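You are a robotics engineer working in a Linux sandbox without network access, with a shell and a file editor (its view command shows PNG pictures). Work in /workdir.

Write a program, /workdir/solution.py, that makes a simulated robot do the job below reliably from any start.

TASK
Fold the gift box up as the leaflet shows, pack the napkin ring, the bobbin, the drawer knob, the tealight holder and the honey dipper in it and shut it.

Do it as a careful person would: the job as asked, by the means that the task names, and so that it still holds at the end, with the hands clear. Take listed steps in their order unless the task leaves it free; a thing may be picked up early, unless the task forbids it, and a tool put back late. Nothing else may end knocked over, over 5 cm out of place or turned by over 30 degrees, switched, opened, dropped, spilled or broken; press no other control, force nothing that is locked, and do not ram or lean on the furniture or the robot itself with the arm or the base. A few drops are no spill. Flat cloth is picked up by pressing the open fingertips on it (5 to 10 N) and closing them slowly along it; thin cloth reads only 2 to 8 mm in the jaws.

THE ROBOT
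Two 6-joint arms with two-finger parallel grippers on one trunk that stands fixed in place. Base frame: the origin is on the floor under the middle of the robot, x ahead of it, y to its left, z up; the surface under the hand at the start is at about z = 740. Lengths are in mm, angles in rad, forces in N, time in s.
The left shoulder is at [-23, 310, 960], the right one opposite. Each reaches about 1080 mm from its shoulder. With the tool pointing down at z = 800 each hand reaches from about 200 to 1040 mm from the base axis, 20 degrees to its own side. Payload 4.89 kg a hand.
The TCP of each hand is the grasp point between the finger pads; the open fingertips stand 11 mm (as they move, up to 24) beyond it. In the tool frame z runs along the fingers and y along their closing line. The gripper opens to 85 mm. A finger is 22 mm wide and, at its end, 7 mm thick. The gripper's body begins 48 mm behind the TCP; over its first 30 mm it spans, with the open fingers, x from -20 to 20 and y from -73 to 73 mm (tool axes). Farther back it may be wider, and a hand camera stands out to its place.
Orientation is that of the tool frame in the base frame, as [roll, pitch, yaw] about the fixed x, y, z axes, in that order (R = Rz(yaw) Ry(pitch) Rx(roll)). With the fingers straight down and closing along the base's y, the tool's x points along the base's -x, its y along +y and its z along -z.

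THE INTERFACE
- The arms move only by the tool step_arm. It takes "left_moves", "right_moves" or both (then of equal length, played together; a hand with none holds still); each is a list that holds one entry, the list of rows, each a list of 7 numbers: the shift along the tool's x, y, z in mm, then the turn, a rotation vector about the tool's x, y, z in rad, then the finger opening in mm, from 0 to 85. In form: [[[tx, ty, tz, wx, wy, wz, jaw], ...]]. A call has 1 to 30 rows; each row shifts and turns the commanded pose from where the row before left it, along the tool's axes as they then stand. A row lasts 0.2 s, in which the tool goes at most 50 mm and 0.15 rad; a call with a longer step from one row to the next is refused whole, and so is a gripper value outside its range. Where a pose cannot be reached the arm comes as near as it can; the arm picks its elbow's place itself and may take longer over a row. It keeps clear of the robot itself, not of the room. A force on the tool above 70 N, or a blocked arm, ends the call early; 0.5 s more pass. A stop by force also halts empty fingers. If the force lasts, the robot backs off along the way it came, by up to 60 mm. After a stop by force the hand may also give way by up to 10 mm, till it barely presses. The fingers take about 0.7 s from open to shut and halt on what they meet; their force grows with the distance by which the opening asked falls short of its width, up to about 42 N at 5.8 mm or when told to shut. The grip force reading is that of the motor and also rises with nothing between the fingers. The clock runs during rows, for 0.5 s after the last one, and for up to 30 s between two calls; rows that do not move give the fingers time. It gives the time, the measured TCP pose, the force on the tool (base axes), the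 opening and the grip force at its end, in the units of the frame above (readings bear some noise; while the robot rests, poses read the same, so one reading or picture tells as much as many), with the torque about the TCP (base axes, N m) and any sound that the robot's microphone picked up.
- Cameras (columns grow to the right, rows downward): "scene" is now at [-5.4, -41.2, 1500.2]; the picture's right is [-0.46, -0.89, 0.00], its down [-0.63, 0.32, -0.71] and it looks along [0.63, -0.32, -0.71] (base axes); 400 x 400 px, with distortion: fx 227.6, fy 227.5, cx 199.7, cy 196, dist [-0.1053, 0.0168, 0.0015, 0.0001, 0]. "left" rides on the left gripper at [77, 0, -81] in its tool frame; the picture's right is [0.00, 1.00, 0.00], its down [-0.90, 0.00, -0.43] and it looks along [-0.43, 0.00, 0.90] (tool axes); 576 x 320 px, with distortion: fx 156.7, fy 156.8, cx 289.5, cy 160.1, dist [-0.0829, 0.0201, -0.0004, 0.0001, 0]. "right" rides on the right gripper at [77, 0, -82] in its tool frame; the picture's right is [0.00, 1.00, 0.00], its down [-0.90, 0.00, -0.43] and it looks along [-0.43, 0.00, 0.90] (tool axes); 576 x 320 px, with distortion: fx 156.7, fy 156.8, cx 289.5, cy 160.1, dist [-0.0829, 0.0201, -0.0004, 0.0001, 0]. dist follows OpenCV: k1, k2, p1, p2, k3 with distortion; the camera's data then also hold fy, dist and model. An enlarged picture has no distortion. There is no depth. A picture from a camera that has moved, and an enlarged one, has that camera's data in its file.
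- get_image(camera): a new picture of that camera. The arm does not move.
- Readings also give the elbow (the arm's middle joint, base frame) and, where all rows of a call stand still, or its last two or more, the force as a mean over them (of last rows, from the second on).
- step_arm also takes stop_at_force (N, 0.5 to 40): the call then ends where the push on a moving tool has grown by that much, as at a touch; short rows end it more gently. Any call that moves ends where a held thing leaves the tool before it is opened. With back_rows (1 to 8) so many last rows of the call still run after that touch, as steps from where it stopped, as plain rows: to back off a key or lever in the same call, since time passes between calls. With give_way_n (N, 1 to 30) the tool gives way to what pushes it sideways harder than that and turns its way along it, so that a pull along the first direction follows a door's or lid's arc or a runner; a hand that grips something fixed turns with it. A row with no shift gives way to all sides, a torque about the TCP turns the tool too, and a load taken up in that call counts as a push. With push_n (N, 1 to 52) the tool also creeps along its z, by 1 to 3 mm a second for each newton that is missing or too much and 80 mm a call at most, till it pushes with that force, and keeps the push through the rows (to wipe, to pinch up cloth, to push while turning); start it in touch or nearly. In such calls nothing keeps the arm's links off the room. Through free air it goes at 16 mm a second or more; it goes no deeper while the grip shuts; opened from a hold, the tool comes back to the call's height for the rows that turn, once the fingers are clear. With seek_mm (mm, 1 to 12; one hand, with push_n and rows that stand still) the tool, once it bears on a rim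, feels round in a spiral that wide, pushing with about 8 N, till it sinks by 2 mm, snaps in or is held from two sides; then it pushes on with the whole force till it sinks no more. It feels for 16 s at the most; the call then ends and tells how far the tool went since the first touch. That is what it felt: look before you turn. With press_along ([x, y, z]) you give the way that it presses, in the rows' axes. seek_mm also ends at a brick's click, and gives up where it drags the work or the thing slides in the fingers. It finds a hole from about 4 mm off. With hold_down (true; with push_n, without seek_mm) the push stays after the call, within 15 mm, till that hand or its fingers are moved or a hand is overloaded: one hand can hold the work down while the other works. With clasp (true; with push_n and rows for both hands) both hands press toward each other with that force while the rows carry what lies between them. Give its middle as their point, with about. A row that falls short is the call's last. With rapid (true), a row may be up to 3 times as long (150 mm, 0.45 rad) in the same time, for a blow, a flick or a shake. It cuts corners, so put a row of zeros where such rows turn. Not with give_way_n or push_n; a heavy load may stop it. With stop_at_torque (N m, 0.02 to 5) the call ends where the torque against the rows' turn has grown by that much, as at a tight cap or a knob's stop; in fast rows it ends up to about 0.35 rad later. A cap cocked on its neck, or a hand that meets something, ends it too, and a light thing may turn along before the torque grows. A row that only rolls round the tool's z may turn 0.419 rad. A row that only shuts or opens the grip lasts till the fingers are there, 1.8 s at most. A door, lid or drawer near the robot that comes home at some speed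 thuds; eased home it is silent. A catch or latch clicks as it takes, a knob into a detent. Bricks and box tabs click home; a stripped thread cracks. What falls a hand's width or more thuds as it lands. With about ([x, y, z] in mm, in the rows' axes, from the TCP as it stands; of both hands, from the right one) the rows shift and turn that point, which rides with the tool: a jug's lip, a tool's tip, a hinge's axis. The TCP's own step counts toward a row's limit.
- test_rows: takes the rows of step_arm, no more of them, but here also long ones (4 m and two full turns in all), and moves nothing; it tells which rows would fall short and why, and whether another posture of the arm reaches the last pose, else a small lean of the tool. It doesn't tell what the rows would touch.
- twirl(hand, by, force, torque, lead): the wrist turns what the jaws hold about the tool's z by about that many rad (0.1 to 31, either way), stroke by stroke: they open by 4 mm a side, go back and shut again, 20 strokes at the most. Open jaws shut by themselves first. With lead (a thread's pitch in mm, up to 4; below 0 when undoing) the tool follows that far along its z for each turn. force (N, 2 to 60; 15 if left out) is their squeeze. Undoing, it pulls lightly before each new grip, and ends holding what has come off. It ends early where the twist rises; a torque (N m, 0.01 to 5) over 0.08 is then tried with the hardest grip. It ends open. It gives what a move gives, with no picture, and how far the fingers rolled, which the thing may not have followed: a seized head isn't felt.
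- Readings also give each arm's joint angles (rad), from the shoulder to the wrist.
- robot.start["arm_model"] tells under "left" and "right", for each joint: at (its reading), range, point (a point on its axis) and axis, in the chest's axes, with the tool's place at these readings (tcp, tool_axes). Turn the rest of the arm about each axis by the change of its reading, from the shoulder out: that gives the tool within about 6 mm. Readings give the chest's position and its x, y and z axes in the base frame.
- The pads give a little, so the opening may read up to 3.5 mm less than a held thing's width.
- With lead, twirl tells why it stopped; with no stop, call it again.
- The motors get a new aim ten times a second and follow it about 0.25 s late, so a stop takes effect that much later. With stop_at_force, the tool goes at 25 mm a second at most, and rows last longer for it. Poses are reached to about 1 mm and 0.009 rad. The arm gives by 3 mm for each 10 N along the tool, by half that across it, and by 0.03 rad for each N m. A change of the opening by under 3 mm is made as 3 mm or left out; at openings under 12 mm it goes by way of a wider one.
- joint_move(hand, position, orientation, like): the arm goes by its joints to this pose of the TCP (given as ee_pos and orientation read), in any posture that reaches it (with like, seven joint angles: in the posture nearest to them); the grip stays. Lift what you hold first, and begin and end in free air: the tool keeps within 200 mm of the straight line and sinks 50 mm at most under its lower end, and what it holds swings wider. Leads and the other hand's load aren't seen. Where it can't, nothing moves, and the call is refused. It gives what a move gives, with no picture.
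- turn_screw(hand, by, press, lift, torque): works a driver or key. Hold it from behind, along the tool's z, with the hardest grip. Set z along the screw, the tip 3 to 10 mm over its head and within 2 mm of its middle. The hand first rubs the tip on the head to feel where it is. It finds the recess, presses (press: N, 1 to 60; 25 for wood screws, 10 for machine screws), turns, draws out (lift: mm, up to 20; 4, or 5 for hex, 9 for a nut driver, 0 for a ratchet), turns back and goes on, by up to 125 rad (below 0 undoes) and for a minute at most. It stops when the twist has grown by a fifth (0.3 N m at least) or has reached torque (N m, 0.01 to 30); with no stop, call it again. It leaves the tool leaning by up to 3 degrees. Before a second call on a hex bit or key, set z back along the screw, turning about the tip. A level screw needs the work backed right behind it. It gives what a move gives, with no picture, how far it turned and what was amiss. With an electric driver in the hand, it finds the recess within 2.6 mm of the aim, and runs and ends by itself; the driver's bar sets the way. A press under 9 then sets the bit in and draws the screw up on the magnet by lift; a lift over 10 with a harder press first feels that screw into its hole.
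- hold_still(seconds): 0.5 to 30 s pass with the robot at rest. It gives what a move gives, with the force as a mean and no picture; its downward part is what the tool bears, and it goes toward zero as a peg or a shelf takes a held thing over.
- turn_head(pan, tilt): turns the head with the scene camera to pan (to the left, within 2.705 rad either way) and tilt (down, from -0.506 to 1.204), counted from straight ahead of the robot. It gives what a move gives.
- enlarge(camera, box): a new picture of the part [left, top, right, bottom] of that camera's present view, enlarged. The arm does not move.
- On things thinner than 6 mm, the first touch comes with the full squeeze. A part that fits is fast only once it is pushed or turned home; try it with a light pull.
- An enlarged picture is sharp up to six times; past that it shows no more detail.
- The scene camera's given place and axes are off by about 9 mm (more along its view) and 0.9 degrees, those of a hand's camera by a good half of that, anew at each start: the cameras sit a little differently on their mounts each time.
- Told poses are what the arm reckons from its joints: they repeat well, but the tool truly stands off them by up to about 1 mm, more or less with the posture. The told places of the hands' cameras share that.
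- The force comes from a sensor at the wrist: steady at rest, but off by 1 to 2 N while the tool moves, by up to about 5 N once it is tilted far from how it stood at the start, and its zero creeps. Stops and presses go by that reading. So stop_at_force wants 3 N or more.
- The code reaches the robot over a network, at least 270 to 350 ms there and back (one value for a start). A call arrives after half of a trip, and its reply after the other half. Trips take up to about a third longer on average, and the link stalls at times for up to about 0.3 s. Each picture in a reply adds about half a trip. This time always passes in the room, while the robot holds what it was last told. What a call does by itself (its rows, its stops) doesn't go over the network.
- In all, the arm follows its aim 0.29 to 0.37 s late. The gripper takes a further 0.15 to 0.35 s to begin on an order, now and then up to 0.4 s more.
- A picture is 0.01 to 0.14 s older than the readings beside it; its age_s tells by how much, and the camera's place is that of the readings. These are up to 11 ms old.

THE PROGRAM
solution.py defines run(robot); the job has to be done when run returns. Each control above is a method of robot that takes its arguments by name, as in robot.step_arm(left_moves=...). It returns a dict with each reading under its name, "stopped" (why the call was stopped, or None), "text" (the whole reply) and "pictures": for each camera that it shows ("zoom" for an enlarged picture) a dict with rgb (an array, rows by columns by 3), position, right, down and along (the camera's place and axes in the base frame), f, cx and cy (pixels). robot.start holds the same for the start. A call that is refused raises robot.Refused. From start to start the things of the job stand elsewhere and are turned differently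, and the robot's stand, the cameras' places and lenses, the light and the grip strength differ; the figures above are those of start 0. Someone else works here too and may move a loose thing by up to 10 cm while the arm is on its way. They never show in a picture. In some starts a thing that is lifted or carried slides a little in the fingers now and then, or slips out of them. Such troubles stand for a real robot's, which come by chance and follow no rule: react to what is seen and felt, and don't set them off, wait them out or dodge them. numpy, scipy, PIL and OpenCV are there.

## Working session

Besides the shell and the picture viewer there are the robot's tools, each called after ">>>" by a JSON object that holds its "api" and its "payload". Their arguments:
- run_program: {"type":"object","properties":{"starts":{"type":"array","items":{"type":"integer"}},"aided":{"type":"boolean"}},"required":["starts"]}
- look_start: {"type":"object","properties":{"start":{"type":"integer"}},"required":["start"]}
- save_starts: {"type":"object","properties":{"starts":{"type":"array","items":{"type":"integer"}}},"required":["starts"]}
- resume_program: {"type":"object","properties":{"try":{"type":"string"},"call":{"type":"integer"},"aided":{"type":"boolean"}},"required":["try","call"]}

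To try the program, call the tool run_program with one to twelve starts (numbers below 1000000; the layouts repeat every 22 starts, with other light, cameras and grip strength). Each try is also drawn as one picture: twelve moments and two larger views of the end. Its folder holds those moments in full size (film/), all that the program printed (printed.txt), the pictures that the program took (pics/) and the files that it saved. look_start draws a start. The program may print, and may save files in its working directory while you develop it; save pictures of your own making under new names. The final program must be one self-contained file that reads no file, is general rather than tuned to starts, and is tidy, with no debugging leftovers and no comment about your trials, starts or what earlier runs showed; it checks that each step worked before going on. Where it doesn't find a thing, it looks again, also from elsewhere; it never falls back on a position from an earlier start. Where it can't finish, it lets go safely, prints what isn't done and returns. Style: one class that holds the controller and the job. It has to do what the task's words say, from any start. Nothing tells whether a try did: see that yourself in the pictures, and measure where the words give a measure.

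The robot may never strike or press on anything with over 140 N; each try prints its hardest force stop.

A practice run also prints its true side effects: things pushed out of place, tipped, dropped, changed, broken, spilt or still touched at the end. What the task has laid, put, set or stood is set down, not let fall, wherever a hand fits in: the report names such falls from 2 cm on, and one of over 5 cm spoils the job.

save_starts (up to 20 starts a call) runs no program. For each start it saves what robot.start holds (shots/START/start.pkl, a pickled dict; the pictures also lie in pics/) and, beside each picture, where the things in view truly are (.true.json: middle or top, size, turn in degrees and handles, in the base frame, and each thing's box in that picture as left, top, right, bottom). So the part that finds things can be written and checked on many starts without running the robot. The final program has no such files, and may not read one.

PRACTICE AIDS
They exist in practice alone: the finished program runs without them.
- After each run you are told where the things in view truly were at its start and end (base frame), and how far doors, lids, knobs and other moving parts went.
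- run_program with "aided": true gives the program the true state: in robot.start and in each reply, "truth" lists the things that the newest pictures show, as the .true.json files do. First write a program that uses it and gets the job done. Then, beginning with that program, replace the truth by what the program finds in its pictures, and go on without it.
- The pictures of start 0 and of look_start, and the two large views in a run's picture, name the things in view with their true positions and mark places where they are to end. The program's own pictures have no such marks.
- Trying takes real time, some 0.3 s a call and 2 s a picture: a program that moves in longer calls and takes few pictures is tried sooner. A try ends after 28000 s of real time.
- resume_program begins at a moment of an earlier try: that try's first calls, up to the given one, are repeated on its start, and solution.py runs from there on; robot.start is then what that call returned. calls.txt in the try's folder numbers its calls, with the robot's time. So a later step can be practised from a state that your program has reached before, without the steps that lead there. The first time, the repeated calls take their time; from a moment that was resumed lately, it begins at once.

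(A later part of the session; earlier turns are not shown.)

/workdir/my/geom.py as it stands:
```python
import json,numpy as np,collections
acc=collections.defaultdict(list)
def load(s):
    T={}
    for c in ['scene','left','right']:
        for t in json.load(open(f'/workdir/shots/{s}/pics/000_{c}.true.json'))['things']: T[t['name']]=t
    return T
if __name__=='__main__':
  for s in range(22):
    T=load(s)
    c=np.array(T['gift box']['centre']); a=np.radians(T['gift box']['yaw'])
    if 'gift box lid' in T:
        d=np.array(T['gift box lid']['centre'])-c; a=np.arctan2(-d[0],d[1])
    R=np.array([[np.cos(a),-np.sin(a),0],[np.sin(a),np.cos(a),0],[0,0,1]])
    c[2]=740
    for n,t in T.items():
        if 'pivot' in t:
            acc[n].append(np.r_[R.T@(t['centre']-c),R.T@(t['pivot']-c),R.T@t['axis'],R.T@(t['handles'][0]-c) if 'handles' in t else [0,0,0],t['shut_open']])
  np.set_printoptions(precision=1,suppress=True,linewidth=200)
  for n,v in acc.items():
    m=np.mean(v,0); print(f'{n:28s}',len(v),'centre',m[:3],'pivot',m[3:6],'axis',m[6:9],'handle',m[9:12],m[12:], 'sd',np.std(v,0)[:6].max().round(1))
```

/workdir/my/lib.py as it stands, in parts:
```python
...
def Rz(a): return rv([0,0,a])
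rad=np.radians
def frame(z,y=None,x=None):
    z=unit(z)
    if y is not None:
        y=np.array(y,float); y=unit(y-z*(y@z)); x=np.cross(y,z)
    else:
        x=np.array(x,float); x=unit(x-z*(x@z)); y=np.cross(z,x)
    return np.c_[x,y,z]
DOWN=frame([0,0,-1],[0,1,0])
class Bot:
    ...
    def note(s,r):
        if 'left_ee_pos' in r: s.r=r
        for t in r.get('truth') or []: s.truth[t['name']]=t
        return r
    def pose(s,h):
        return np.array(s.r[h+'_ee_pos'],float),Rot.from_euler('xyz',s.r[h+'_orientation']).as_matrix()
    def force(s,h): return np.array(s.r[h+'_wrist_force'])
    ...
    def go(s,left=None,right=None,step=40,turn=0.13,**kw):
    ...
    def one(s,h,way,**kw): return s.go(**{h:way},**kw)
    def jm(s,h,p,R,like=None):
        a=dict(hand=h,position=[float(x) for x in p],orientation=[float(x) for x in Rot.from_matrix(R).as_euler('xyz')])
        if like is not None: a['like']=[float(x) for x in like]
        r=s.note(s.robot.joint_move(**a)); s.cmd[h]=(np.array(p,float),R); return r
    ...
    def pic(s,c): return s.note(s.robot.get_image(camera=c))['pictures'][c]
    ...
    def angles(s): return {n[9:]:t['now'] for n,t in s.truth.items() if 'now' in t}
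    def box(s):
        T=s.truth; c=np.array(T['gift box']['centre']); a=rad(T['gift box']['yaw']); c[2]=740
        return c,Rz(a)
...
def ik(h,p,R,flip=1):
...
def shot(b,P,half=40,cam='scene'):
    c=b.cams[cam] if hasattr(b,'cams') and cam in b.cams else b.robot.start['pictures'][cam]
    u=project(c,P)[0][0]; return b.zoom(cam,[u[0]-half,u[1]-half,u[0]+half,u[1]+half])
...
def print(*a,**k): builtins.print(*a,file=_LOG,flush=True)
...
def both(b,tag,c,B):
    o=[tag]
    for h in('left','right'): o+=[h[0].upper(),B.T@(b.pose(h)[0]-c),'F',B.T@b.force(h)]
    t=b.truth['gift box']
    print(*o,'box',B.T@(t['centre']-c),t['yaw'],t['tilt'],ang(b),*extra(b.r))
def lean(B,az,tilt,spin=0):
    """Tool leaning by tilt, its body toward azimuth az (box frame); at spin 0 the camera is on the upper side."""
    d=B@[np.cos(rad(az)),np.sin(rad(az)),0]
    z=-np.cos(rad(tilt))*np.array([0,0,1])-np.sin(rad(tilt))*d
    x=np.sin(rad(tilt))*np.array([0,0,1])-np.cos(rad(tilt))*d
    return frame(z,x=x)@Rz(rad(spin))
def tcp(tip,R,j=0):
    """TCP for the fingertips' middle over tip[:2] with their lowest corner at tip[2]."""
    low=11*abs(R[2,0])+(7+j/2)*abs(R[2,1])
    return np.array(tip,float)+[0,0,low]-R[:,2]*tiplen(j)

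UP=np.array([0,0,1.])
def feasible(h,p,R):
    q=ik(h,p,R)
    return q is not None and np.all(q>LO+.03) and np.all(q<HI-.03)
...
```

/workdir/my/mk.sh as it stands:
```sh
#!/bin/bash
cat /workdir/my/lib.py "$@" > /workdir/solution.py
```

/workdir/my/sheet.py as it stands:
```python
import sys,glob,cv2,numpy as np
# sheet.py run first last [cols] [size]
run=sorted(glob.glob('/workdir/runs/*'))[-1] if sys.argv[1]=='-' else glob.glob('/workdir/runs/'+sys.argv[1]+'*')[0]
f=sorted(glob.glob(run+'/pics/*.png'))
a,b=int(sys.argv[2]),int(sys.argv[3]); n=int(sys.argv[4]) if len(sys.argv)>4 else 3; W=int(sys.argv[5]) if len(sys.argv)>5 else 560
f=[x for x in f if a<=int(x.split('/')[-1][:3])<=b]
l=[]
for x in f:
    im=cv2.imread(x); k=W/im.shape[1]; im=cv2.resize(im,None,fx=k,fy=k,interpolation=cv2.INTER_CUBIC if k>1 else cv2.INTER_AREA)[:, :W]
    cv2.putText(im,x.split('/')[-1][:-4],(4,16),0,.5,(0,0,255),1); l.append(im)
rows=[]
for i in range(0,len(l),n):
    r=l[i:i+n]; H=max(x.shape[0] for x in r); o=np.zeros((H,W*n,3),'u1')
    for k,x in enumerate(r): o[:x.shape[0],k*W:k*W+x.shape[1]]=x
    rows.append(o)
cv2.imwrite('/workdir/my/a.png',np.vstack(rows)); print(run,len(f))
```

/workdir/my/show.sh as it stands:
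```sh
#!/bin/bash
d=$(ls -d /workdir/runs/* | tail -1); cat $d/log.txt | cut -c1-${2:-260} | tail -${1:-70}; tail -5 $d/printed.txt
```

View /workdir/my/a.png

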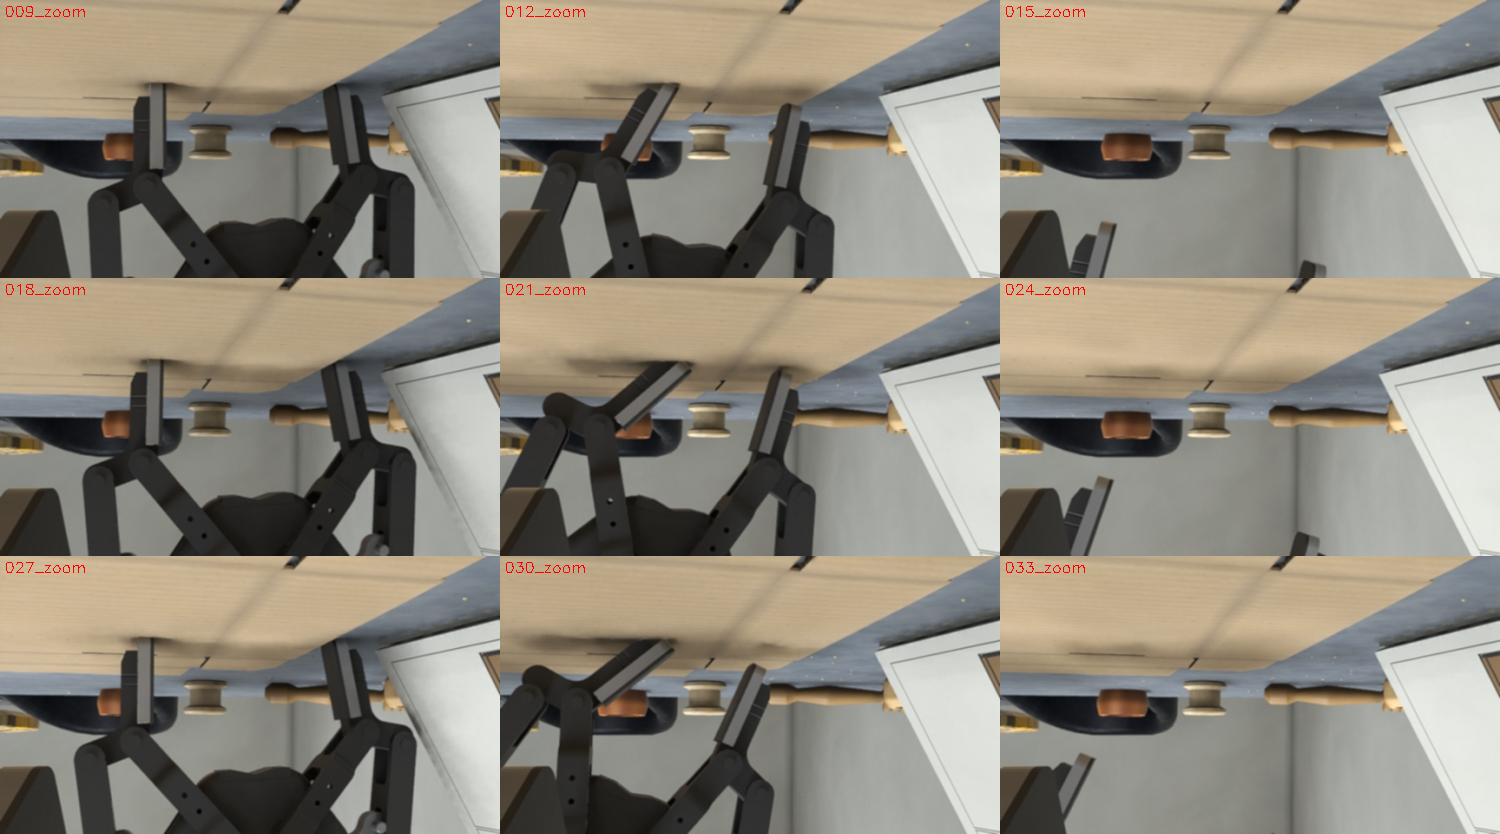

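```bash
cd /workdir; cat my/e4.py; cat my/maps.py
```

```text
def run(robot):
    b=Bot(robot); c,B=b.box(); W=lambda x,y,z:c+B@[x,y,z]; S=lambda t:both(b,t,c,B)
    RR=lean(B,-80,30,90); RL=lean(B,180,45,0)
    b.go(left=[([450,250,1000],DOWN,0)]); b.go(right=[(W(30,30,200),RR,0),(tcp(W(10,70,8),RR),)])
    dn=list(RR.T@[0,0,-1])
    b.one('right',[(None,)]*4,push_n=12,press_along=dn); S('hold')
    b.one('right',[(b.cmd['right'][0]+[-95,0,0],)],step=5,push_n=12,press_along=dn); S('dragged'); b.cmd['right']=b.pose('right')
    c,B=b.box()
    b.one('right',[(b.cmd['right'][0]+[0,0,20],),(tcp(W(10,-30,20),RR),),(tcp(W(10,-30,8),RR),)])
    b.one('right',[(None,)]*4,push_n=20,press_along=dn,hold_down=True); S('hold')
    h='left'; RL=lean(B,180,45,180)
    def at(x,z): return W(x,20,z)-RL[:,2]*23.8+RL[:,0]*11   # upper corner of the tip
    def M(t):
        b.note(robot.hold_still(seconds=1)); S(t); print('    T',B.T@np.array(b.r['left_wrist_torque'])*1000)
    b.one(h,[(at(-170,150),RL),(at(-170,50),RL),(at(-170,-16),),(at(-138,-16),)]); M('under')
    shot(b,W(-100,0,20))
    def pt(t,r=40): return at(-96.5-r*np.cos(rad(t))-1.5*np.sin(rad(t)),1.5+r*np.sin(rad(t))-1.5*np.cos(rad(t)))
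    for t in (-7,-3,0,5,10,20):
        b.one(h,[(pt(t),)],step=2); M('t%d'%t)
    b.one(h,[(at(-138,-16),)],step=2); M('back')
    for top in (45,70,90,120,150):
        b.one(h,[(pt(t,38),) for t in range(0,top+1,5)],step=4); M('top%d'%top)
        b.one(h,[(pt(t,38),) for t in range(top,-1,-5)],step=4); M('back')
    shot(b,W(-60,0,20))
    b.note(robot.hold_still(seconds=30)); print(ang(b))
    b.go(left=[(W(-205,40,100),)],right=[(W(20,-70,200),)]); print(ang(b))
    b.note(robot.hold_still(seconds=30)); print(ang(b))
import sys; sys.path.insert(0,'/workdir/my')
from lib import *
from geom import load
L=[]
for s in range(22):
    d=pickle.load(open(f'/workdir/shots/{s}/start.pkl','rb'))['pictures']
    T=load(s); c=np.array(T['gift box']['centre'])
    # picture: up = +x, left = +y
    R=np.array([[0,-1,0],[-1,0,0],[0,0,-1.]]).T
    y0=-1100 if c[1]>0 else -600
    xr=(y0,y0+1400); yr=(-1400,-100); res=3.5
    ims=[ortho(d[k],np.array([0,0,740.]),R,xr,yr,res) for k in('scene','left')]
    im=ims[0].copy()
    def px(p): return (int((-p[1]-xr[0])/res),int((-p[0]-yr[0])/res))
    for y,col in((420,(255,0,0)),(-420,(0,160,0))): cv2.circle(im,px((60,y)),int(926/res),col,1)
    for n,t in T.items():
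        if not n.startswith('gift') : cv2.circle(im,px(t['centre']),6,(255,255,0),1)
    cv2.circle(im,px(c),3,(255,0,255),-1)
    for x in range(200,1400,200):
        for y in range(-800,1101,200): cv2.circle(im,px((x,y)),1 if y else 2,(0,255,255),-1)
    cv2.putText(im,str(s),(5,20),0,.7,(255,0,0),2)
    L.append(im[:,:,::-1])
L+=[L[0]*0]*2
for k in range(2): cv2.imwrite(f'/workdir/my/map{k}.png',np.vstack([np.hstack(L[12*k+4*i:12*k+4*i+4]) for i in range(3)]))
```

View /workdir/my/map0.png

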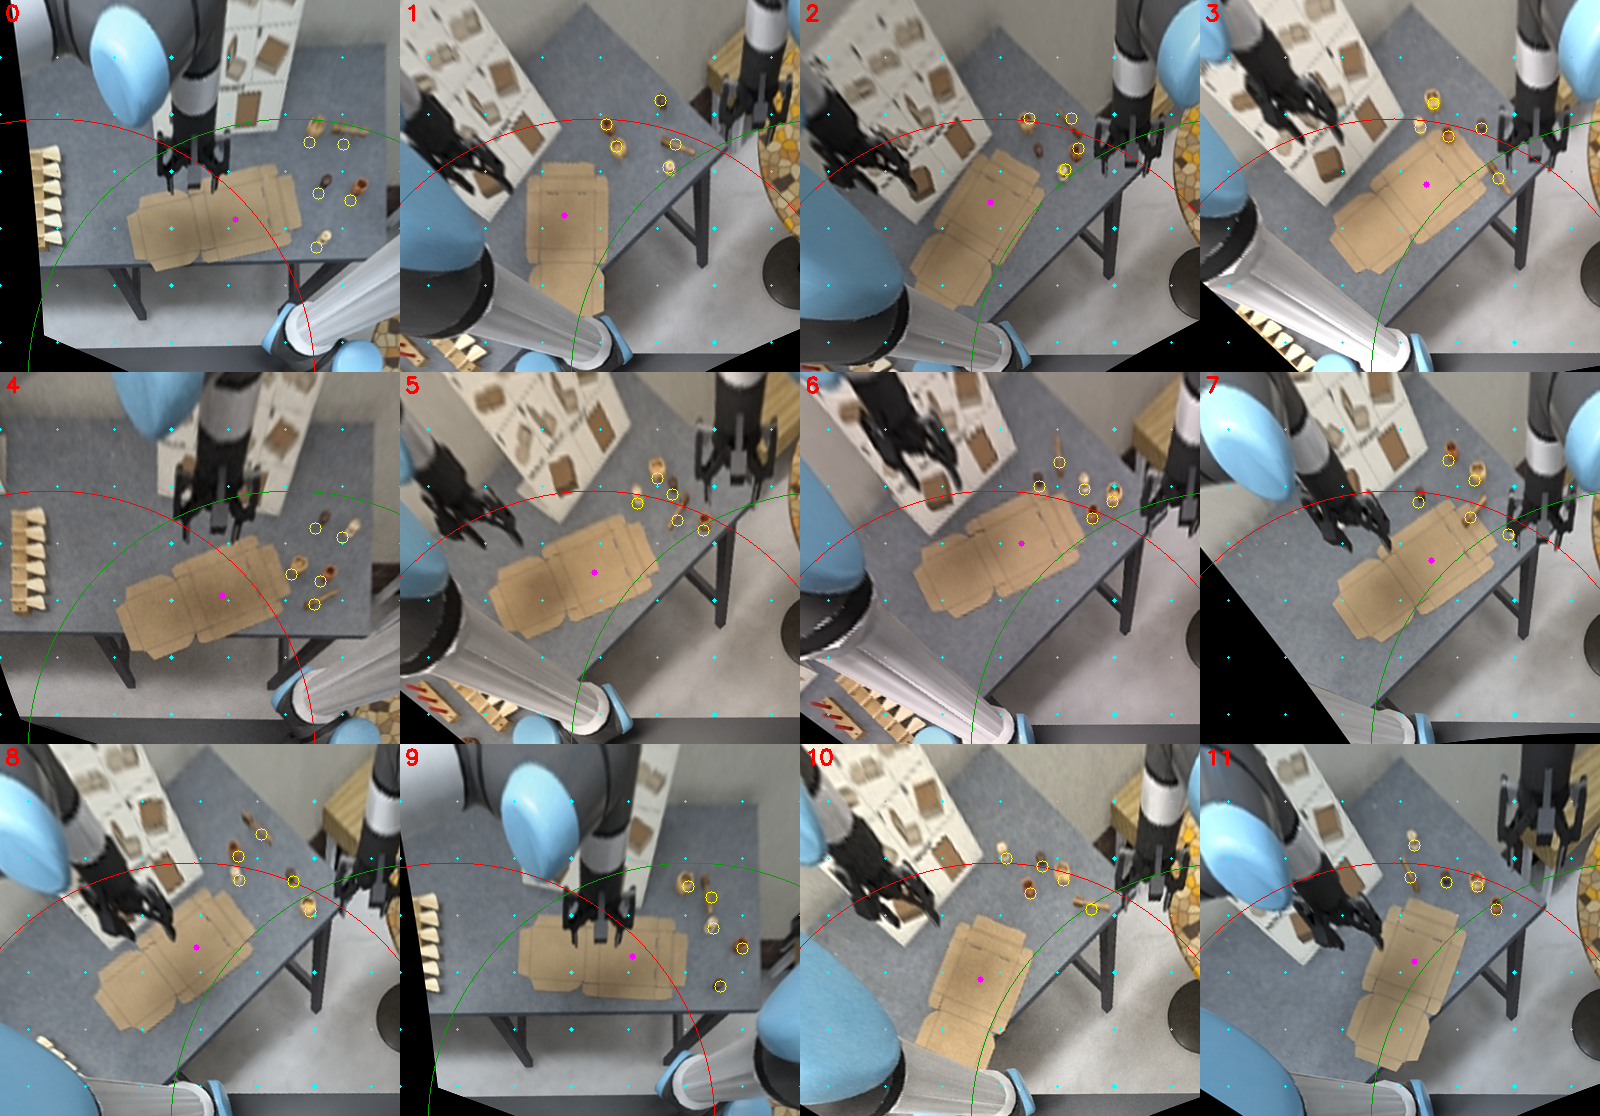

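View /workdir/my/map1.png

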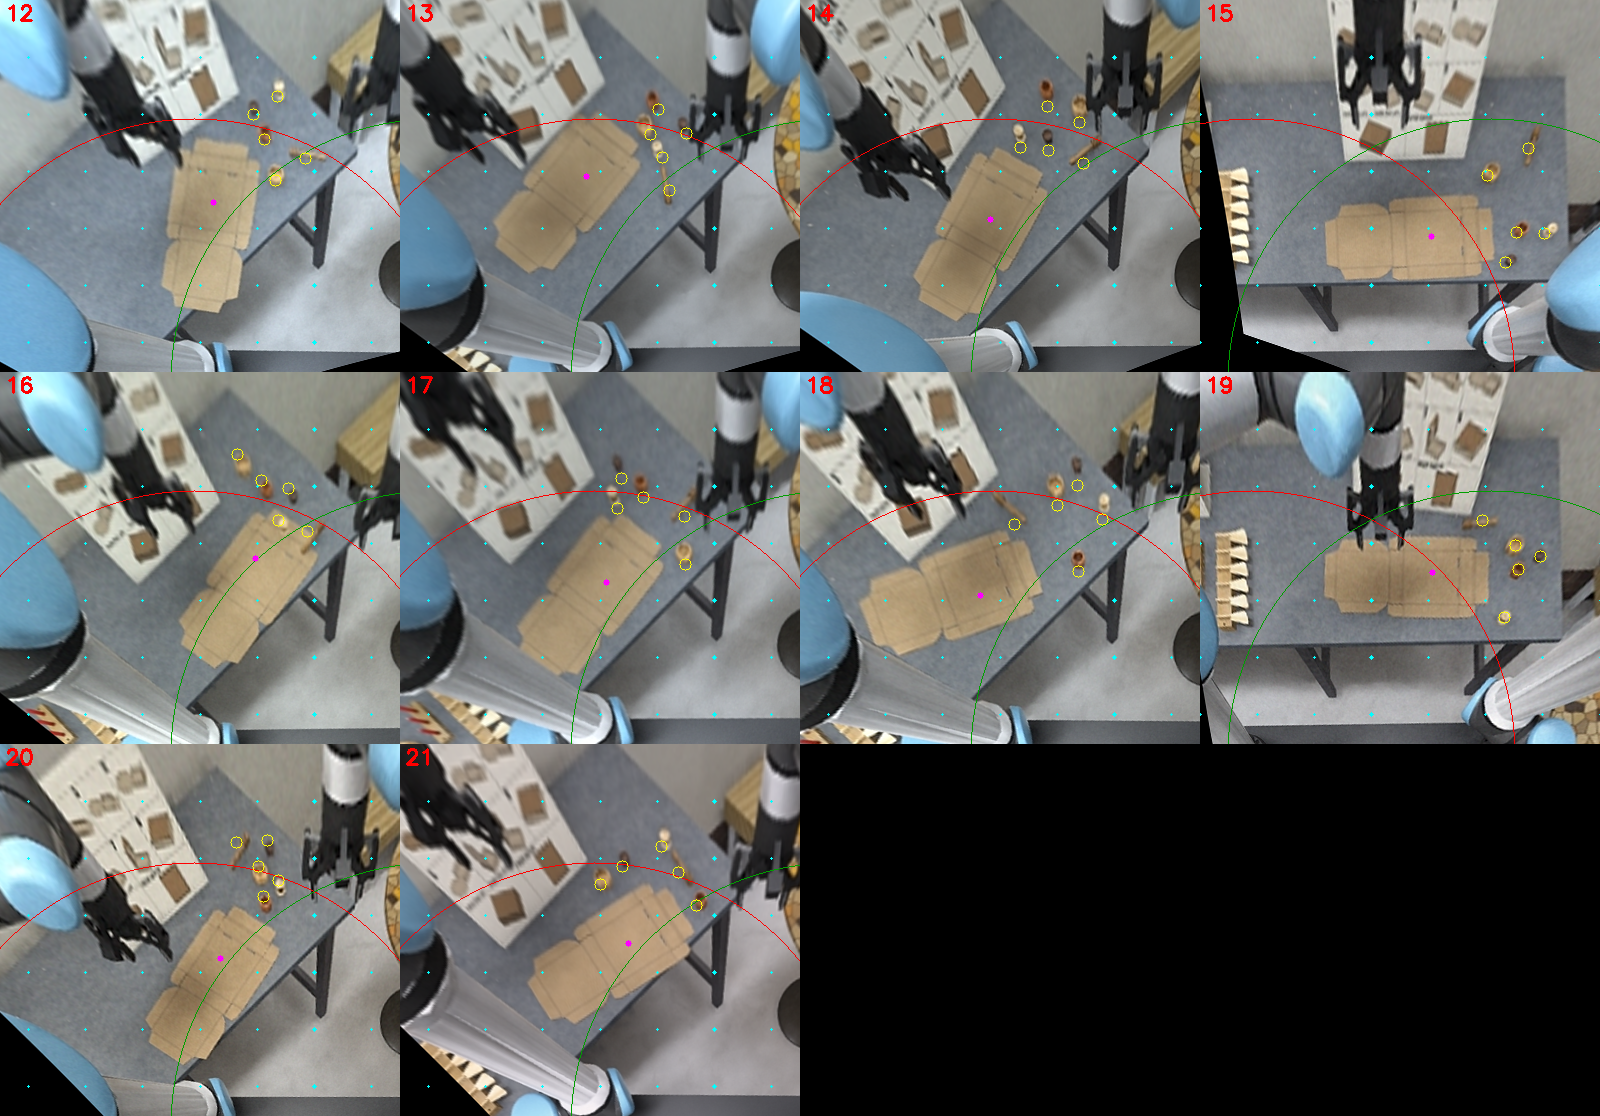

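```bash
cd /workdir; cat >> my/lib.py <<'EOF'
def press(b,h,R,force,**kw):
    r=b.one(h,[(None,)]*4,push_n=force,press_along=[float(x) for x in R.T@[0,0,-1]],**kw); return r
def hold(b,h,P,R,force=30,high=80):
    b.one(h,[(tcp(P+high*UP,R),R,0),(tcp(P+5*UP,R),)])
    press(b,h,R,force,hold_down=True); b.cmd[h]=b.pose(h)
def sync(b,h):
    b.one(h,[(None,)],stop_at_force=40) if 0 else None
EOF
cat > my/e8.py <<'EOF'
def run(robot):
    b=Bot(robot); c,B=b.box(); W=lambda x,y,z:c+B@[x,y,z]; S=lambda t:both(b,t,c,B)
    RR=lean(B,180,50,180)
    b.go(left=[([450,300,1050],DOWN,0)]); b.jm('right',W(-80,0,200),RR); b.one('right',[(None,None,0),(tcp(W(-20,60,8),RR),)])
    dn=list(RR.T@[0,0,-1])
    b.one('right',[(None,)]*4,push_n=12,press_along=dn); S('hold')
    b.one('right',[(b.cmd['right'][0]+[-55,120,0],)],step=8,push_n=12,press_along=dn); S('dragged'); b.cmd['right']=b.pose('right')
    b.one('right',[(b.cmd['right'][0]+[0,0,30],)]); b.pic('scene')
    for n,(pre,yy) in enumerate(((3,0),(5,0),(7,0))):
        c,B=b.box(); RR=lean(B,180,50,180)
        hold(b,'right',W(-20,0,3),RR,30,30); S('hold')
        h='left'; o=B[:,0]; RL=frame(-UP,x=o); H=W(96.5,yy,1.5)
        at=lambda x,z:H+o*(x+11)+UP*(z+23.8)
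        if n==0: b.jm(h,at(54,100),RL)
        b.one(h,[(at(54,30),RL),(at(54,2),)]); b.one(h,[(at(54,-5),)],step=1,stop_at_force=3); S('touch')
        z0=b.pose(h)[0][2]-23.8-741.5+0.6; print('z0',z0)
        b.one(h,[(at(54,z0),),(at(48.5-pre,z0),)],step=3); S('push')
        def arc(t): return at((48.5-pre)*np.cos(rad(t)),z0+48.5*np.sin(rad(t)))
        b.one(h,[(arc(t),) for t in (10,20)],step=20); S('t20'); shot(b,H,25)
        up=b.angles().get('right side',0)>5
        if up:
            b.one(h,[(arc(t),) for t in (30,40,50)],step=20); S('t50')
            def face(t,r): return at(r*np.cos(rad(t))+1.5*np.sin(rad(t)),r*np.sin(rad(t))-1.5*np.cos(rad(t)))
            b.one(h,[(at(18,36),)],step=4); S('x18')
            for t in (90,110,130,140,150,155,160):
                b.one(h,[(face(t,36),)],step=4); S('f%d'%t)
            shot(b,H,25)
            b.one(h,[(face(t,36),) for t in range(150,60,-10)],step=8); S('back')
        b.go(left=[(at(54,100),)],right=[(b.cmd['right'][0]+30*UP,)]); S('off'); shot(b,H,25)
        if up: break
EOF
my/mk.sh my/e8.py
```

```text
(no output)
```

>>> {"api": "run_program", "payload": {"starts": [15], "aided": true}}

```text
start 15: the program ran to its end; ended at 65 s after 37 calls; force stops 0; side effects: none; picture: runs/017_start15/film.png
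truly, at the start (base frame, mm): gift box middle [572.0, -210.0, 741.0], turned 2.0 degrees; napkin ring middle [588.0, -507.0, 751.0], turned -19.0 degrees; gift box inside top [572.0, -208.0, 743.0], turned 2.0 degrees; bobbin middle [582.0, -606.0, 752.0], turned -6.0 degrees; drawer knob middle [480.0, -468.0, 752.0], turned -158.0 degrees; tealight holder middle [787.0, -406.0, 751.0], turned -83.0 degrees; honey dipper middle [879.0, -550.0, 751.0], turned -16.0 degrees; gift box left front ear middle [457.0, -342.0, 741.0], turned to -0.0 degrees (shut 90.0, open 0.0); gift box back wall middle [567.0, -84.0, 741.0], turned to -0.0 degrees (shut 90.0, open 0.0); gift box lid middle [563.0, 36.0, 741.0], turned to 0.0 degrees (shut 90.0, open 0.0); gift box inner wall middle [579.0, -390.0, 741.0], turned to 0.0 degrees (shut 90.0, open 0.0); gift box left lid wing middle [452.0, 35.0, 741.0], turned to 0.0 degrees (shut 90.0, open 0.0); gift box left back ear middle [447.0, -90.0, 741.0], turned to 0.0 degrees (shut 90.0, open 0.0); gift box right lid wing middle [673.0, 44.0, 741.0], turned to 0.0 degrees (shut 90.0, open 0.0); gift box right back ear middle [688.0, -80.0, 741.0], turned to 0.0 degrees (shut 90.0, open 0.0); gift box wall top middle [578.0, -363.0, 741.0], turned to 0.0 degrees (shut 90.0, open 0.0)
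truly, at the end (base frame, mm): gift box middle [522.0, -109.0, 742.0], turned -3.0 degrees; napkin ring middle [588.0, -507.0, 751.0], turned -19.0 degrees; gift box inside top [522.0, -107.0, 743.0], turned -3.0 degrees; bobbin middle [582.0, -606.0, 752.0], turned -6.0 degrees; drawer knob middle [480.0, -468.0, 752.0], turned -158.0 degrees; tealight holder middle [787.0, -406.0, 751.0], turned -83.0 degrees; honey dipper middle [879.0, -550.0, 751.0], turned -16.0 degrees; gift box left side middle [401.0, -104.0, 742.0], turned to 0.1 degrees (shut 90.0, open 0.0); gift box right side middle [622.0, -114.0, 765.0], turned to 82.2 degrees (shut 90.0, open 0.0); gift box back wall middle [528.0, 16.0, 741.0], turned to -0.0 degrees (shut 90.0, open 0.0); gift box front wall middle [516.0, -235.0, 742.0], turned to 0.1 degrees (shut 90.0, open 0.0); gift box left back ear middle [407.0, 21.0, 742.0], turned to 0.0 degrees (shut 90.0, open 0.0); gift box left front ear middle [396.0, -231.0, 742.0], turned to 0.0 degrees (shut 90.0, open 0.0); gift box wall top middle [515.0, -262.0, 742.0], turned to -0.0 degrees (shut 90.0, open 0.0); gift box right back ear middle [632.0, 11.0, 765.0], turned to -9.7 degrees (shut 90.0, open 0.0); gift box right front ear middle [621.0, -241.0, 765.0], turned to -9.7 degrees (shut 90.0, open 0.0)
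truly, parts that move: gift box left front ear turns from 90 (shut) to 0 (open) degrees: -0 at the start, -0 to -0 on the way, 0 at the end; gift box back wall turns from 90 (shut) to 0 (open) degrees: -0 at the start, -0 to -0 on the way, -0 at the end; gift box lid turns from 90 (shut) to 0 (open) degrees: 0 at the start, 0 to 0 on the way, 0 at the end; gift box inner wall turns from 90 (shut) to 0 (open) degrees: 0 at the start, 0 to 0 on the way, -0 at the end; gift box left lid wing turns from 90 (shut) to 0 (open) degrees: 0 at the start, 0 to 0 on the way, 0 at the end; gift box left back ear turns from 90 (shut) to 0 (open) degrees: 0 at the start, 0 to 0 on the way, 0 at the end; gift box right lid wing turns from 90 (shut) to 0 (open) degrees: 0 at the start, 0 to 0 on the way, 0 at the end; gift box right back ear turns from 90 (shut) to 0 (open) degrees: 0 at the start, -25 to 0 on the way, -9.7 at the end
```

```bash
cd /workdir; my/show.sh; python3 my/sheet.py - 3 100 3 500
```

```text
hold L [-104.6  513.7  310.2] F [-0.2  0.4  0.8] R [-39.   59.8  26.3] F [ 1.3 -0.1 13.3] box [0. 0. 1.] 2.0 0 {}
dragged L [-104.5  513.5  310.2] F [0.  0.7 0.7] R [-88.2 181.1  26.3] F [ 2.8 -3.4 10.2] box [-45.5 101.6   1. ] -3.0 0 {}
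hold L [-94.  404.3 310.3] F [0.3 0.2 0.3] R [-39.9   0.7  26.1] F [ 1.5 -0.2 28.6] box [0. 0. 1.] -3.0 0 {}
  stopped: stopped in row 7 (left hand): the force on the tool changed by as much
touch L [160.8  -0.3  23.8] F [0.7 0.8 0.1] R [-39.9   0.8  26.1] F [ 1.3 -0.6 28.7] box [0. 0. 1.] -3.0 0 {}
z0 -0.9
push L [154.6   0.5  24.9] F [4.3 0.4 0.4] R [-39.9   0.8  26.1] F [ 1.5 -0.7 28.2] box [0. 0. 1.] -3.0 0 {}
t20 L [150.8   0.6  40.6] F [ 0.3  1.  -0.1] R [-39.9   0.8  26.1] F [ 1.4 -1.  28.4] box [0. 0. 1.] -3.0 0 {}
off L [162.    0.5 124.8] F [0.2 0.1 0.2] R [-38.6   1.4  43.7] F [ 1.4  1.8 -3.1] box [0. 0. 2.] -3.0 0 {}
hold L [161.7   0.6 125. ] F [ 0.3 -0.4 -0.3] R [-37.5   1.   26.2] F [ 3.8  1.1 29.1] box [1.  0.1 1. ] -3.0 0 {}
  stopped: stopped in row 7 (left hand): the force on the tool changed by as much
touch L [161.7   0.2  24.2] F [ 0.4  0.4 -0.1] R [-37.6   1.   26.2] F [ 3.9  0.8 28.6] box [1.  0.1 1. ] -3.0 0 {}
z0 -0.4999999999999091
push L [155.    0.7  25.3] F [ 9.1 -0.7  0. ] R [-37.6   1.   26.2] F [ 3.2  0.8 29.2] box [1.  0.1 1. ] -3.0 0 {'right side': 2.0}
t20 L [151.7   0.9  40.4] F [10.  -0.5 -2.6] R [-37.8   0.9  26.1] F [ 0.7  1.4 32. ] box [0. 0. 1.] -3.0 0 {'right side': 20.4}
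t50 L [137.7   0.9  61.5] F [ 5.8  0.1 -3. ] R [-37.9   1.   26.1] F [ 1.6  1.5 29. ] box [0. 0. 1.] -3.0 0 {'right side': 51.2}
x18 L [128.5   0.6  63.8] F [6.7 1.7 2.9] R [-37.9   1.   26.1] F [ 0.8  1.6 29.7] box [0. 0. 1.] -3.0 0 {'right side': 64.6}
f90 L [110.7   0.4  61.6] F [5.  0.7 0.9] R [-37.9   1.   26.1] F [ 0.8  1.2 29.1] box [0. 0. 1.] -3.0 0 {'right side': 86.9}
f110 L [99.5  0.5 61.2] F [ 5.5 -0.3  2.2] R [-38.    1.   26.1] F [ 1.2  1.3 29.2] box [0. 0. 1.] -3.0 0 {'right side': 103.1}
f130 L [87.5  0.4 56. ] F [4.7 0.5 4.2] R [-38.    1.   26.1] F [ 1.   1.4 29. ] box [0. 0. 1.] -3.0 0 {'right side': 123.8}
f140 L [82.3  0.4 51.8] F [3.7 1.7 4.7] R [-38.    1.   26.1] F [ 1.1  1.8 29.1] box [0. 0. 1.] -3.0 0 {'right side': 134.5}
f150 L [80.1  0.2 49.9] F [4.5 3.8 9.7] R [-38.    1.   26.1] F [ 0.9  1.1 29.3] box [0. 0. 1.] -3.0 0 {'right back ear': -6.9, 'right side': 138.6, 'right front ear': -6.9}
f155 L [78.7  0.2 48. ] F [ 6.9  3.1 11.1] R [-38.    1.   26.1] F [ 1.   1.5 29.1] box [0. 0. 1.] -3.0 0 {'right back ear': -15.6, 'right side': 142.4, 'right front ear': -15.7}
f160 L [77.7  0.3 46.8] F [ 5.2  3.4 15.2] R [-38.1   1.   26.1] F [ 1.1  1.8 28.9] box [0. 0. 1.] -3.0 0 {'right back ear': -22.1, 'right side': 144.8, 'right front ear': -22.1}
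back L [121.   -0.1  58.4] F [0.4 0.6 0.1] R [-38.1   0.9  26.1] F [ 0.5  1.2 29.3] box [0. 0. 1.] -3.0 0 {'right back ear': -9.7, 'right side': 82.2, 'right front ear': -9.7}
off L [161.7  -0.2 123.8] F [ 0.2  0.6 -0.9] R [-36.7   0.6  43.9] F [ 1.3  1.7 -2. ] box [0. 0. 2.] -3.0 0 {'right back ear': -9.7, 'right side': 82.2, 'right front ear': -9.7}
/workdir/runs/017_start15 6
```

```bash
cd /workdir; cat >> my/lib.py <<'EOF'
PIV={'left side':(-96.5,0,[]),'right side':(96.5,0,[]),'back wall':(0,101.7,[]),'front wall':(0,-101.7,[]),
     'lid':(0,149.6,['back wall']),'lid flap':(0,342.6,['back wall','lid']),'left lid wing':(-92,246.5,['back wall','lid']),'right lid wing':(92,246.5,['back wall','lid']),
     'wall top':(0,-149.5,['front wall']),'inner wall':(0,-156.2,['front wall','wall top'])}
def truebox(b,flat=('back wall','lid')):
    r=b.note(b.robot.get_image(camera='scene')); b.cams={'scene':r['pictures']['scene']}
    T={t['name']:t for t in r['truth']}; P=[];Q=[]
    g=T.get('gift box') or b.truth['gift box']
    P.append((0,0)); Q.append(g['centre'][:2])
    for n,(x,y,need) in PIV.items():
        if 'gift box '+n in T and all(k in flat for k in need): P.append((x,y)); Q.append(T['gift box '+n]['pivot'][:2])
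    P=np.array(P,float);Q=np.array(Q,float); a=rad(g['yaw'])
    if len(P)>=3:
        p=P-P.mean(0);q=Q-Q.mean(0); a=np.arctan2((p[:,0]*q[:,1]-p[:,1]*q[:,0]).sum(),(p*q).sum())
    B=Rz(a); c=np.r_[Q.mean(0)-B[:2,:2]@P.mean(0),740]
    return c,B
def tipat(P,R,n,j=0):
    """TCP that puts the middle of the closed tips' end over P, drawn back along n so that the foremost corner lies in the plane through P."""
    return P-R[:,2]*23.8-n*(11*abs(n@R[:,0])+7*abs(n@R[:,1]))
def spun(h,p,R):
    o=[S for S in (R,R@Rz(np.pi)) if feasible(h,p,S)]
    return min(o,key=lambda S:abs(ik(h,p,S)[5]))
EOF
cat > my/e9.py <<'EOF'
class J:
    def __init__(s,robot):
        s.b=Bot(robot); s.robot=robot
    def fix(s,**k): s.c,s.B=truebox(s.b,**k); print('box',s.c,np.degrees(np.arctan2(s.B[1,0],s.B[0,0])))
    def W(s,x,y,z): return s.c+s.B@[x,y,z]
    def S(s,t): both(s.b,t,s.c,s.B)
    def travel(s,h,p,R,j=0,z=900):
        b=s.b; q,Q=b.cmd[h]
        if q[2]<z: b.one(h,[([q[0],q[1],z],)])
        b.jm(h,[p[0],p[1],max(p[2],z)],R)
        b.one(h,[(p,R,j)])
    def hold(s,h,x,y,az,tilt,force=30):
        b=s.b; R=lean(s.B,az,tilt,180); p=tcp(s.W(x,y,8),R)
        s.travel(h,p,R); press(b,h,R,force,hold_down=True); b.cmd[h]=b.pose(h); s.S('hold')
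    def park(s,h):
        b=s.b; q,Q=b.cmd[h]
        if q[2]<900: b.one(h,[([q[0],q[1],900],)])
        b.jm(h,[430,480,1080] if h=='left' else [450,-480,1080],DOWN)
    def lift(s,h,H,o,w,top,r=36,pre=8,x_out=None):
        b=s.b; R=frame(-UP,x=o); R=spun(h,H+o*w+UP*24,R)
        at=lambda x,z:H+o*(x+11)+UP*(z+23.8)
        s.travel(h,at(w+6,3),R); b.one(h,[(at(w+6,-6),)],step=1.5,stop_at_force=3)
        z0=b.pose(h)[0][2]-23.8-H[2]+0.6
        b.one(h,[(at(w+6,z0),),(at(w-pre,z0),)],step=3); s.S('push')
        b.one(h,[(at((w-pre)*np.cos(rad(t)),z0+w*np.sin(rad(t))),) for t in (10,20,30,40,50)],step=20); s.S('t50')
        face=lambda t:at(r*np.cos(rad(t))+1.5*np.sin(rad(t)),r*np.sin(rad(t))-1.5*np.cos(rad(t)))
        b.one(h,[(at(w*.37,r),)]+[(face(t),) for t in [*range(90,top,10),top]],step=5); s.S('top')
        b.one(h,[(face(t),) for t in range(top-10,50,-10)]+[(at(w*.6,80),)],step=10); s.S('back')
    def under(s,h,H,o,w,top,r=38):
        b=s.b; az=np.degrees(np.arctan2(o@s.B[:,1],o@s.B[:,0])); R=lean(s.B,az,50,180)
        at=lambda x,z:H+o*x+UP*z-R[:,2]*23.8+R[:,0]*11
        s.travel(h,at(w+20,-14),R); b.one(h,[(at(w-8,-14),)],step=5); s.S('under')
        def face(t):
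            e=o*np.cos(rad(t))+UP*np.sin(rad(t)); n=-o*np.sin(rad(t))+UP*np.cos(rad(t))
            if t<130: return H+e*r-n*1.5-R[:,2]*23.8+R[:,0]*11
            return H+e*r-n*1.5-R[:,2]*23.8+R[:,0]*11*max(-1,1-(t-120)/10)
        b.one(h,[(face(t),) for t in [*range(0,top,10),top]],step=6); s.S('top')
        b.one(h,[(face(t),) for t in range(top-10,50,-10)]+[(at(w*.6,80),)],step=10); s.S('back')
    def ear(s,h,sx,sy,top,r=38):
        b=s.b; B=s.B; H=s.W(sx*100,sy*98,20); e0=sy*B[:,1]; n0=-sx*B[:,0]
        R=spun(h,H+UP*24,frame(-UP,x=B[:,1]))
        def face(t,gap=0):
            e=e0*np.cos(rad(t))+n0*np.sin(rad(t)); n=n0*np.cos(rad(t))-e0*np.sin(rad(t))
            corner=11*np.sign(n@R[:,0])*R[:,0]*min(1,abs(n@R[:,0])*3)+12*np.sign(n@R[:,1])*R[:,1]*min(1,abs(n@R[:,1])*3)
            return H+e*r-n*(1.5+gap)-corner+UP*23.8
        s.travel(h,face(0,25),R,z=840)
        b.one(h,[(face(t),) for t in [*range(0,top,10),top]],step=7); s.S('top')
        b.one(h,[(face(t),) for t in range(top-10,50,-15)],step=12); b.one(h,[(b.cmd[h][0]+60*UP,)]); s.S('back')
    def run(s):
        b=s.b; s.fix(); s.park('left')
        RR=lean(s.B,180,50,180); s.travel('right',tcp(s.W(-20,60,8),RR),RR)
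        dn=list(RR.T@[0,0,-1])
        b.one('right',[(None,)]*4,push_n=12,press_along=dn)
        b.one('right',[(b.cmd['right'][0]+[-60,120,0],)],step=8,push_n=12,press_along=dn); b.cmd['right']=b.pose('right')
        b.one('right',[(b.cmd['right'][0]+[0,0,30],)]); s.fix()
        s.hold('right',-20,0,180,50); s.lift('left',s.W(96.5,0,1.5),s.B[:,0],48.5,148)
        s.park('left'); s.park('right'); s.fix()
        s.hold('left',30,30,70,35,20); s.under('right',s.W(-96.5,-20,1.5),-s.B[:,0],48.5,148)
        s.park('right'); s.park('left'); s.fix(); shot(b,s.c,60)
        s.hold('right',-30,200,180,50,20)
        s.ear('left',1,-1,145); s.ear('left',-1,-1,145)
        s.park('left'); s.park('right'); s.fix(); shot(b,s.c,60)
        s.hold('right',-10,-150,180,50,20)
        s.ear('left',1,1,155); s.ear('left',-1,1,155)
        s.park('left'); s.park('right'); s.fix(); shot(b,s.c,60)
        s.hold('right',-15,40,180,45,30)
        s.lift('left',s.W(10,-152,1.5),-s.B[:,1],51,160,r=38)
        s.park('left'); shot(b,s.W(0,-100,0),40)
def run(robot): J(robot).run()
EOF
my/mk.sh my/e9.py
```

```text
(no output)
```

>>> {"api": "run_program", "payload": {"starts": [15], "aided": true}}

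```text
start 15: the program crashed; ended at 64 s after 29 calls; force stops 0; side effects: gift box is still touched; picture: runs/018_start15/film.png
truly, at the start (base frame, mm): gift box middle [572.0, -210.0, 741.0], turned 2.0 degrees; napkin ring middle [588.0, -507.0, 751.0], turned -19.0 degrees; gift box inside top [572.0, -208.0, 743.0], turned 2.0 degrees; bobbin middle [582.0, -606.0, 752.0], turned -6.0 degrees; drawer knob middle [480.0, -468.0, 752.0], turned -158.0 degrees; tealight holder middle [787.0, -406.0, 751.0], turned -83.0 degrees; honey dipper middle [879.0, -550.0, 751.0], turned -16.0 degrees; gift box left front ear middle [457.0, -342.0, 741.0], turned to -0.0 degrees (shut 90.0, open 0.0); gift box back wall middle [567.0, -84.0, 741.0], turned to -0.0 degrees (shut 90.0, open 0.0); gift box lid middle [563.0, 36.0, 741.0], turned to 0.0 degrees (shut 90.0, open 0.0); gift box inner wall middle [579.0, -390.0, 741.0], turned to 0.0 degrees (shut 90.0, open 0.0); gift box left lid wing middle [452.0, 35.0, 741.0], turned to 0.0 degrees (shut 90.0, open 0.0); gift box left back ear middle [447.0, -90.0, 741.0], turned to 0.0 degrees (shut 90.0, open 0.0); gift box right lid wing middle [673.0, 44.0, 741.0], turned to 0.0 degrees (shut 90.0, open 0.0); gift box right back ear middle [688.0, -80.0, 741.0], turned to 0.0 degrees (shut 90.0, open 0.0); gift box wall top middle [578.0, -363.0, 741.0], turned to 0.0 degrees (shut 90.0, open 0.0)
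truly, at the end (base frame, mm): gift box middle [516.0, -109.0, 741.0], turned -3.0 degrees; napkin ring middle [588.0, -507.0, 751.0], turned -19.0 degrees; gift box inside top [516.0, -108.0, 743.0], turned -3.0 degrees; bobbin middle [582.0, -606.0, 752.0], turned -6.0 degrees; drawer knob middle [480.0, -468.0, 752.0], turned -158.0 degrees; tealight holder middle [787.0, -406.0, 751.0], turned -83.0 degrees; honey dipper middle [879.0, -550.0, 751.0], turned -16.0 degrees; gift box left side middle [396.0, -104.0, 742.0], turned to 0.1 degrees (shut 90.0, open 0.0); gift box back wall middle [522.0, 16.0, 741.0], turned to 0.0 degrees (shut 90.0, open 0.0); gift box right side middle [637.0, -115.0, 742.0], turned to 0.2 degrees (shut 90.0, open 0.0); gift box right back ear middle [642.0, 10.0, 742.0], turned to 0.0 degrees (shut 90.0, open 0.0); gift box left front ear middle [390.0, -231.0, 742.0], turned to -0.0 degrees (shut 90.0, open 0.0); gift box left back ear middle [402.0, 21.0, 742.0], turned to 0.0 degrees (shut 90.0, open 0.0); gift box front wall middle [511.0, -235.0, 742.0], turned to 0.1 degrees (shut 90.0, open 0.0); gift box right front ear middle [631.0, -242.0, 742.0], turned to 0.0 degrees (shut 90.0, open 0.0); gift box wall top middle [510.0, -262.0, 742.0], turned to -0.0 degrees (shut 90.0, open 0.0)
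truly, parts that move: gift box left front ear turns from 90 (shut) to 0 (open) degrees: -0 at the start, -0 to -0 on the way, -0 at the end; gift box back wall turns from 90 (shut) to 0 (open) degrees: -0 at the start, -0 to -0 on the way, 0 at the end; gift box lid turns from 90 (shut) to 0 (open) degrees: 0 at the start, 0 to 0 on the way, -0 at the end; gift box inner wall turns from 90 (shut) to 0 (open) degrees: 0 at the start, 0 to 0 on the way, -0 at the end; gift box left lid wing turns from 90 (shut) to 0 (open) degrees: 0 at the start, 0 to 0 on the way, 0 at the end; gift box left back ear turns from 90 (shut) to 0 (open) degrees: 0 at the start, 0 to 0 on the way, 0 at the end; gift box right lid wing turns from 90 (shut) to 0 (open) degrees: 0 at the start, 0 to 0 on the way, 0 at the end; gift box right back ear turns from 90 (shut) to 0 (open) degrees: 0 at the start, 0 to 0 on the way, 0 at the end
Traceback (most recent call last):
  File "solution.py", line 257, in run
    def run(robot): J(robot).run()
                    ~~~~~~~~~~~~^^
  File "solution.py", line 246, in run
    s.hold('left',30,30,70,35,20); s.under('right',s.W(-96.5,-20,1.5),-s.B[:,0],48.5,148)
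                                   ~~~~~~~^^^^^^^^^^^^^^^^^^^^^^^^^^^^^^^^^^^^^^^^^^^^^^^
  File "solution.py", line 220, in under
    s.travel(h,at(w+20,-14),R); b.one(h,[(at(w-8,-14),)],step=5); s.S('under')
    ~~~~~~~~^^^^^^^^^^^^^^^^^^
  File "solution.py", line 199, in travel
    b.one(h,[(p,R,j)])
    ~~~~~^^^^^^^^^^^^^
  File "solution.py", line 64, in one
    def one(s,h,way,**kw): return s.go(**{h:way},**kw)
                                  ~~~~^^^^^^^^^^^^^^^^
  File "solution.py", line 57, in go
    if s.strict: raise RuntimeError(short[0])
                 ^^^^^^^^^^^^^^^^^^^^^^^^^^^^
RuntimeError: right hand out of reach, approached as far as the arm can: row 5 (row 5: the arm would meet the robot's body; short by 33.0 mm and 0.0 rad)
```

```bash
cd /workdir; my/show.sh 80 330; python3 my/sheet.py - 3 300 3 500
```

```text
box [ 571.9 -210.   740. ] 2.1995497350567885
box [ 516.6 -109.6  740. ] -2.5993229848281434
hold L [-114.1  584.6  339.8] F [0.2 1.1 0.3] R [-38.9  -0.2  25.9] F [ 1.2 -1.5 28.8] box [ 0.5 -0.4  1. ] -3.0 0 {}
  stopped: stopped in row 6 (left hand): the force on the tool changed by as much
push L [154.    0.4  25.7] F [14.  -1.   0.8] R [-39.1  -0.   25.9] F [-0.  -1.3 29.2] box [-0.6  0.5  1. ] -3.0 0 {'right side': 1.3}
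t50 L [133.5  -0.5  61.5] F [ 0.2  0.3 -0.4] R [-39.5  -0.   26.1] F [-0.5 -1.1 28.2] box [-0.6  0.5  1. ] -2.0 0 {}
top L [77.7 -0.6 45.5] F [ 0.2 -0.6  0.6] R [-39.5  -0.   26.1] F [-0.4 -0.6 28.7] box [-0.6  0.5  1. ] -2.0 0 {}
back L [136.6   0.2 105. ] F [ 0.2  0.4 -0.3] R [-39.5   0.1  26.1] F [-0.4 -0.9 28.6] box [-0.6  0.5  1. ] -2.0 0 {}
box [ 514.5 -109.1  740. ] -3.0000000000000004
hold L [35.1 43.1 28.1] F [-5.2  2.2 19.8] R [ -45.6 -373.9  340.6] F [ 0.  -0.2  0.3] box [1.5 0.1 1. ] -3.0 0 {}
  SHORT ["right hand out of reach, approached as far as the arm can: row 5 (row 5: the arm would meet the robot's body; short by 33.0 mm and 0.0 rad)"]
                                  ~~~~^^^^^^^^^^^^^^^^
  File "solution.py", line 57, in go
    if s.strict: raise RuntimeError(short[0])
                 ^^^^^^^^^^^^^^^^^^^^^^^^^^^^
RuntimeError: right hand out of reach, approached as far as the arm can: row 5 (row 5: the arm would meet the robot's body; short by 33.0 mm and 0.0 rad)
/workdir/runs/018_start15 2
```

```bash
cd /workdir; python3 - <<'EOF'
s=open('my/e9.py').read()
s=s.replace("top,r=36,pre=8,x_out=None)","top,r=36,pre=7,x_out=None)")
s=s.replace("z0=b.pose(h)[0][2]-23.8-H[2]+0.6","z0=b.pose(h)[0][2]-23.8-H[2]-0.6; print('z0',z0)")
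s=s.replace("R=lean(s.B,az,50,180)","R=lean(s.B,az,35,180)")
s=s.replace("at(w+20,-14),R); b.one(h,[(at(w-8,-14),)]","at(w+16,-16),R); b.one(h,[(at(w-8,-16),)]")
s=s.replace("if t<130: return","if t<150: return")
s=s.replace("""b.one(h,[(at((w-pre)*np.cos(rad(t)),z0+w*np.sin(rad(t))),) for t in (10,20,30,40,50)],step=20); s.S('t50')""",
"""r_=b.one(h,[(at((w-pre)*np.cos(rad(t)),z0+w*np.sin(rad(t))),) for t in (10,20,30,40,50)],step=20); s.S('t50')
        assert b.force(h)@o>2.5""")
open('my/e9.py','w').write(s)
EOF
my/mk.sh my/e9.py
```

```text
(no output)
```

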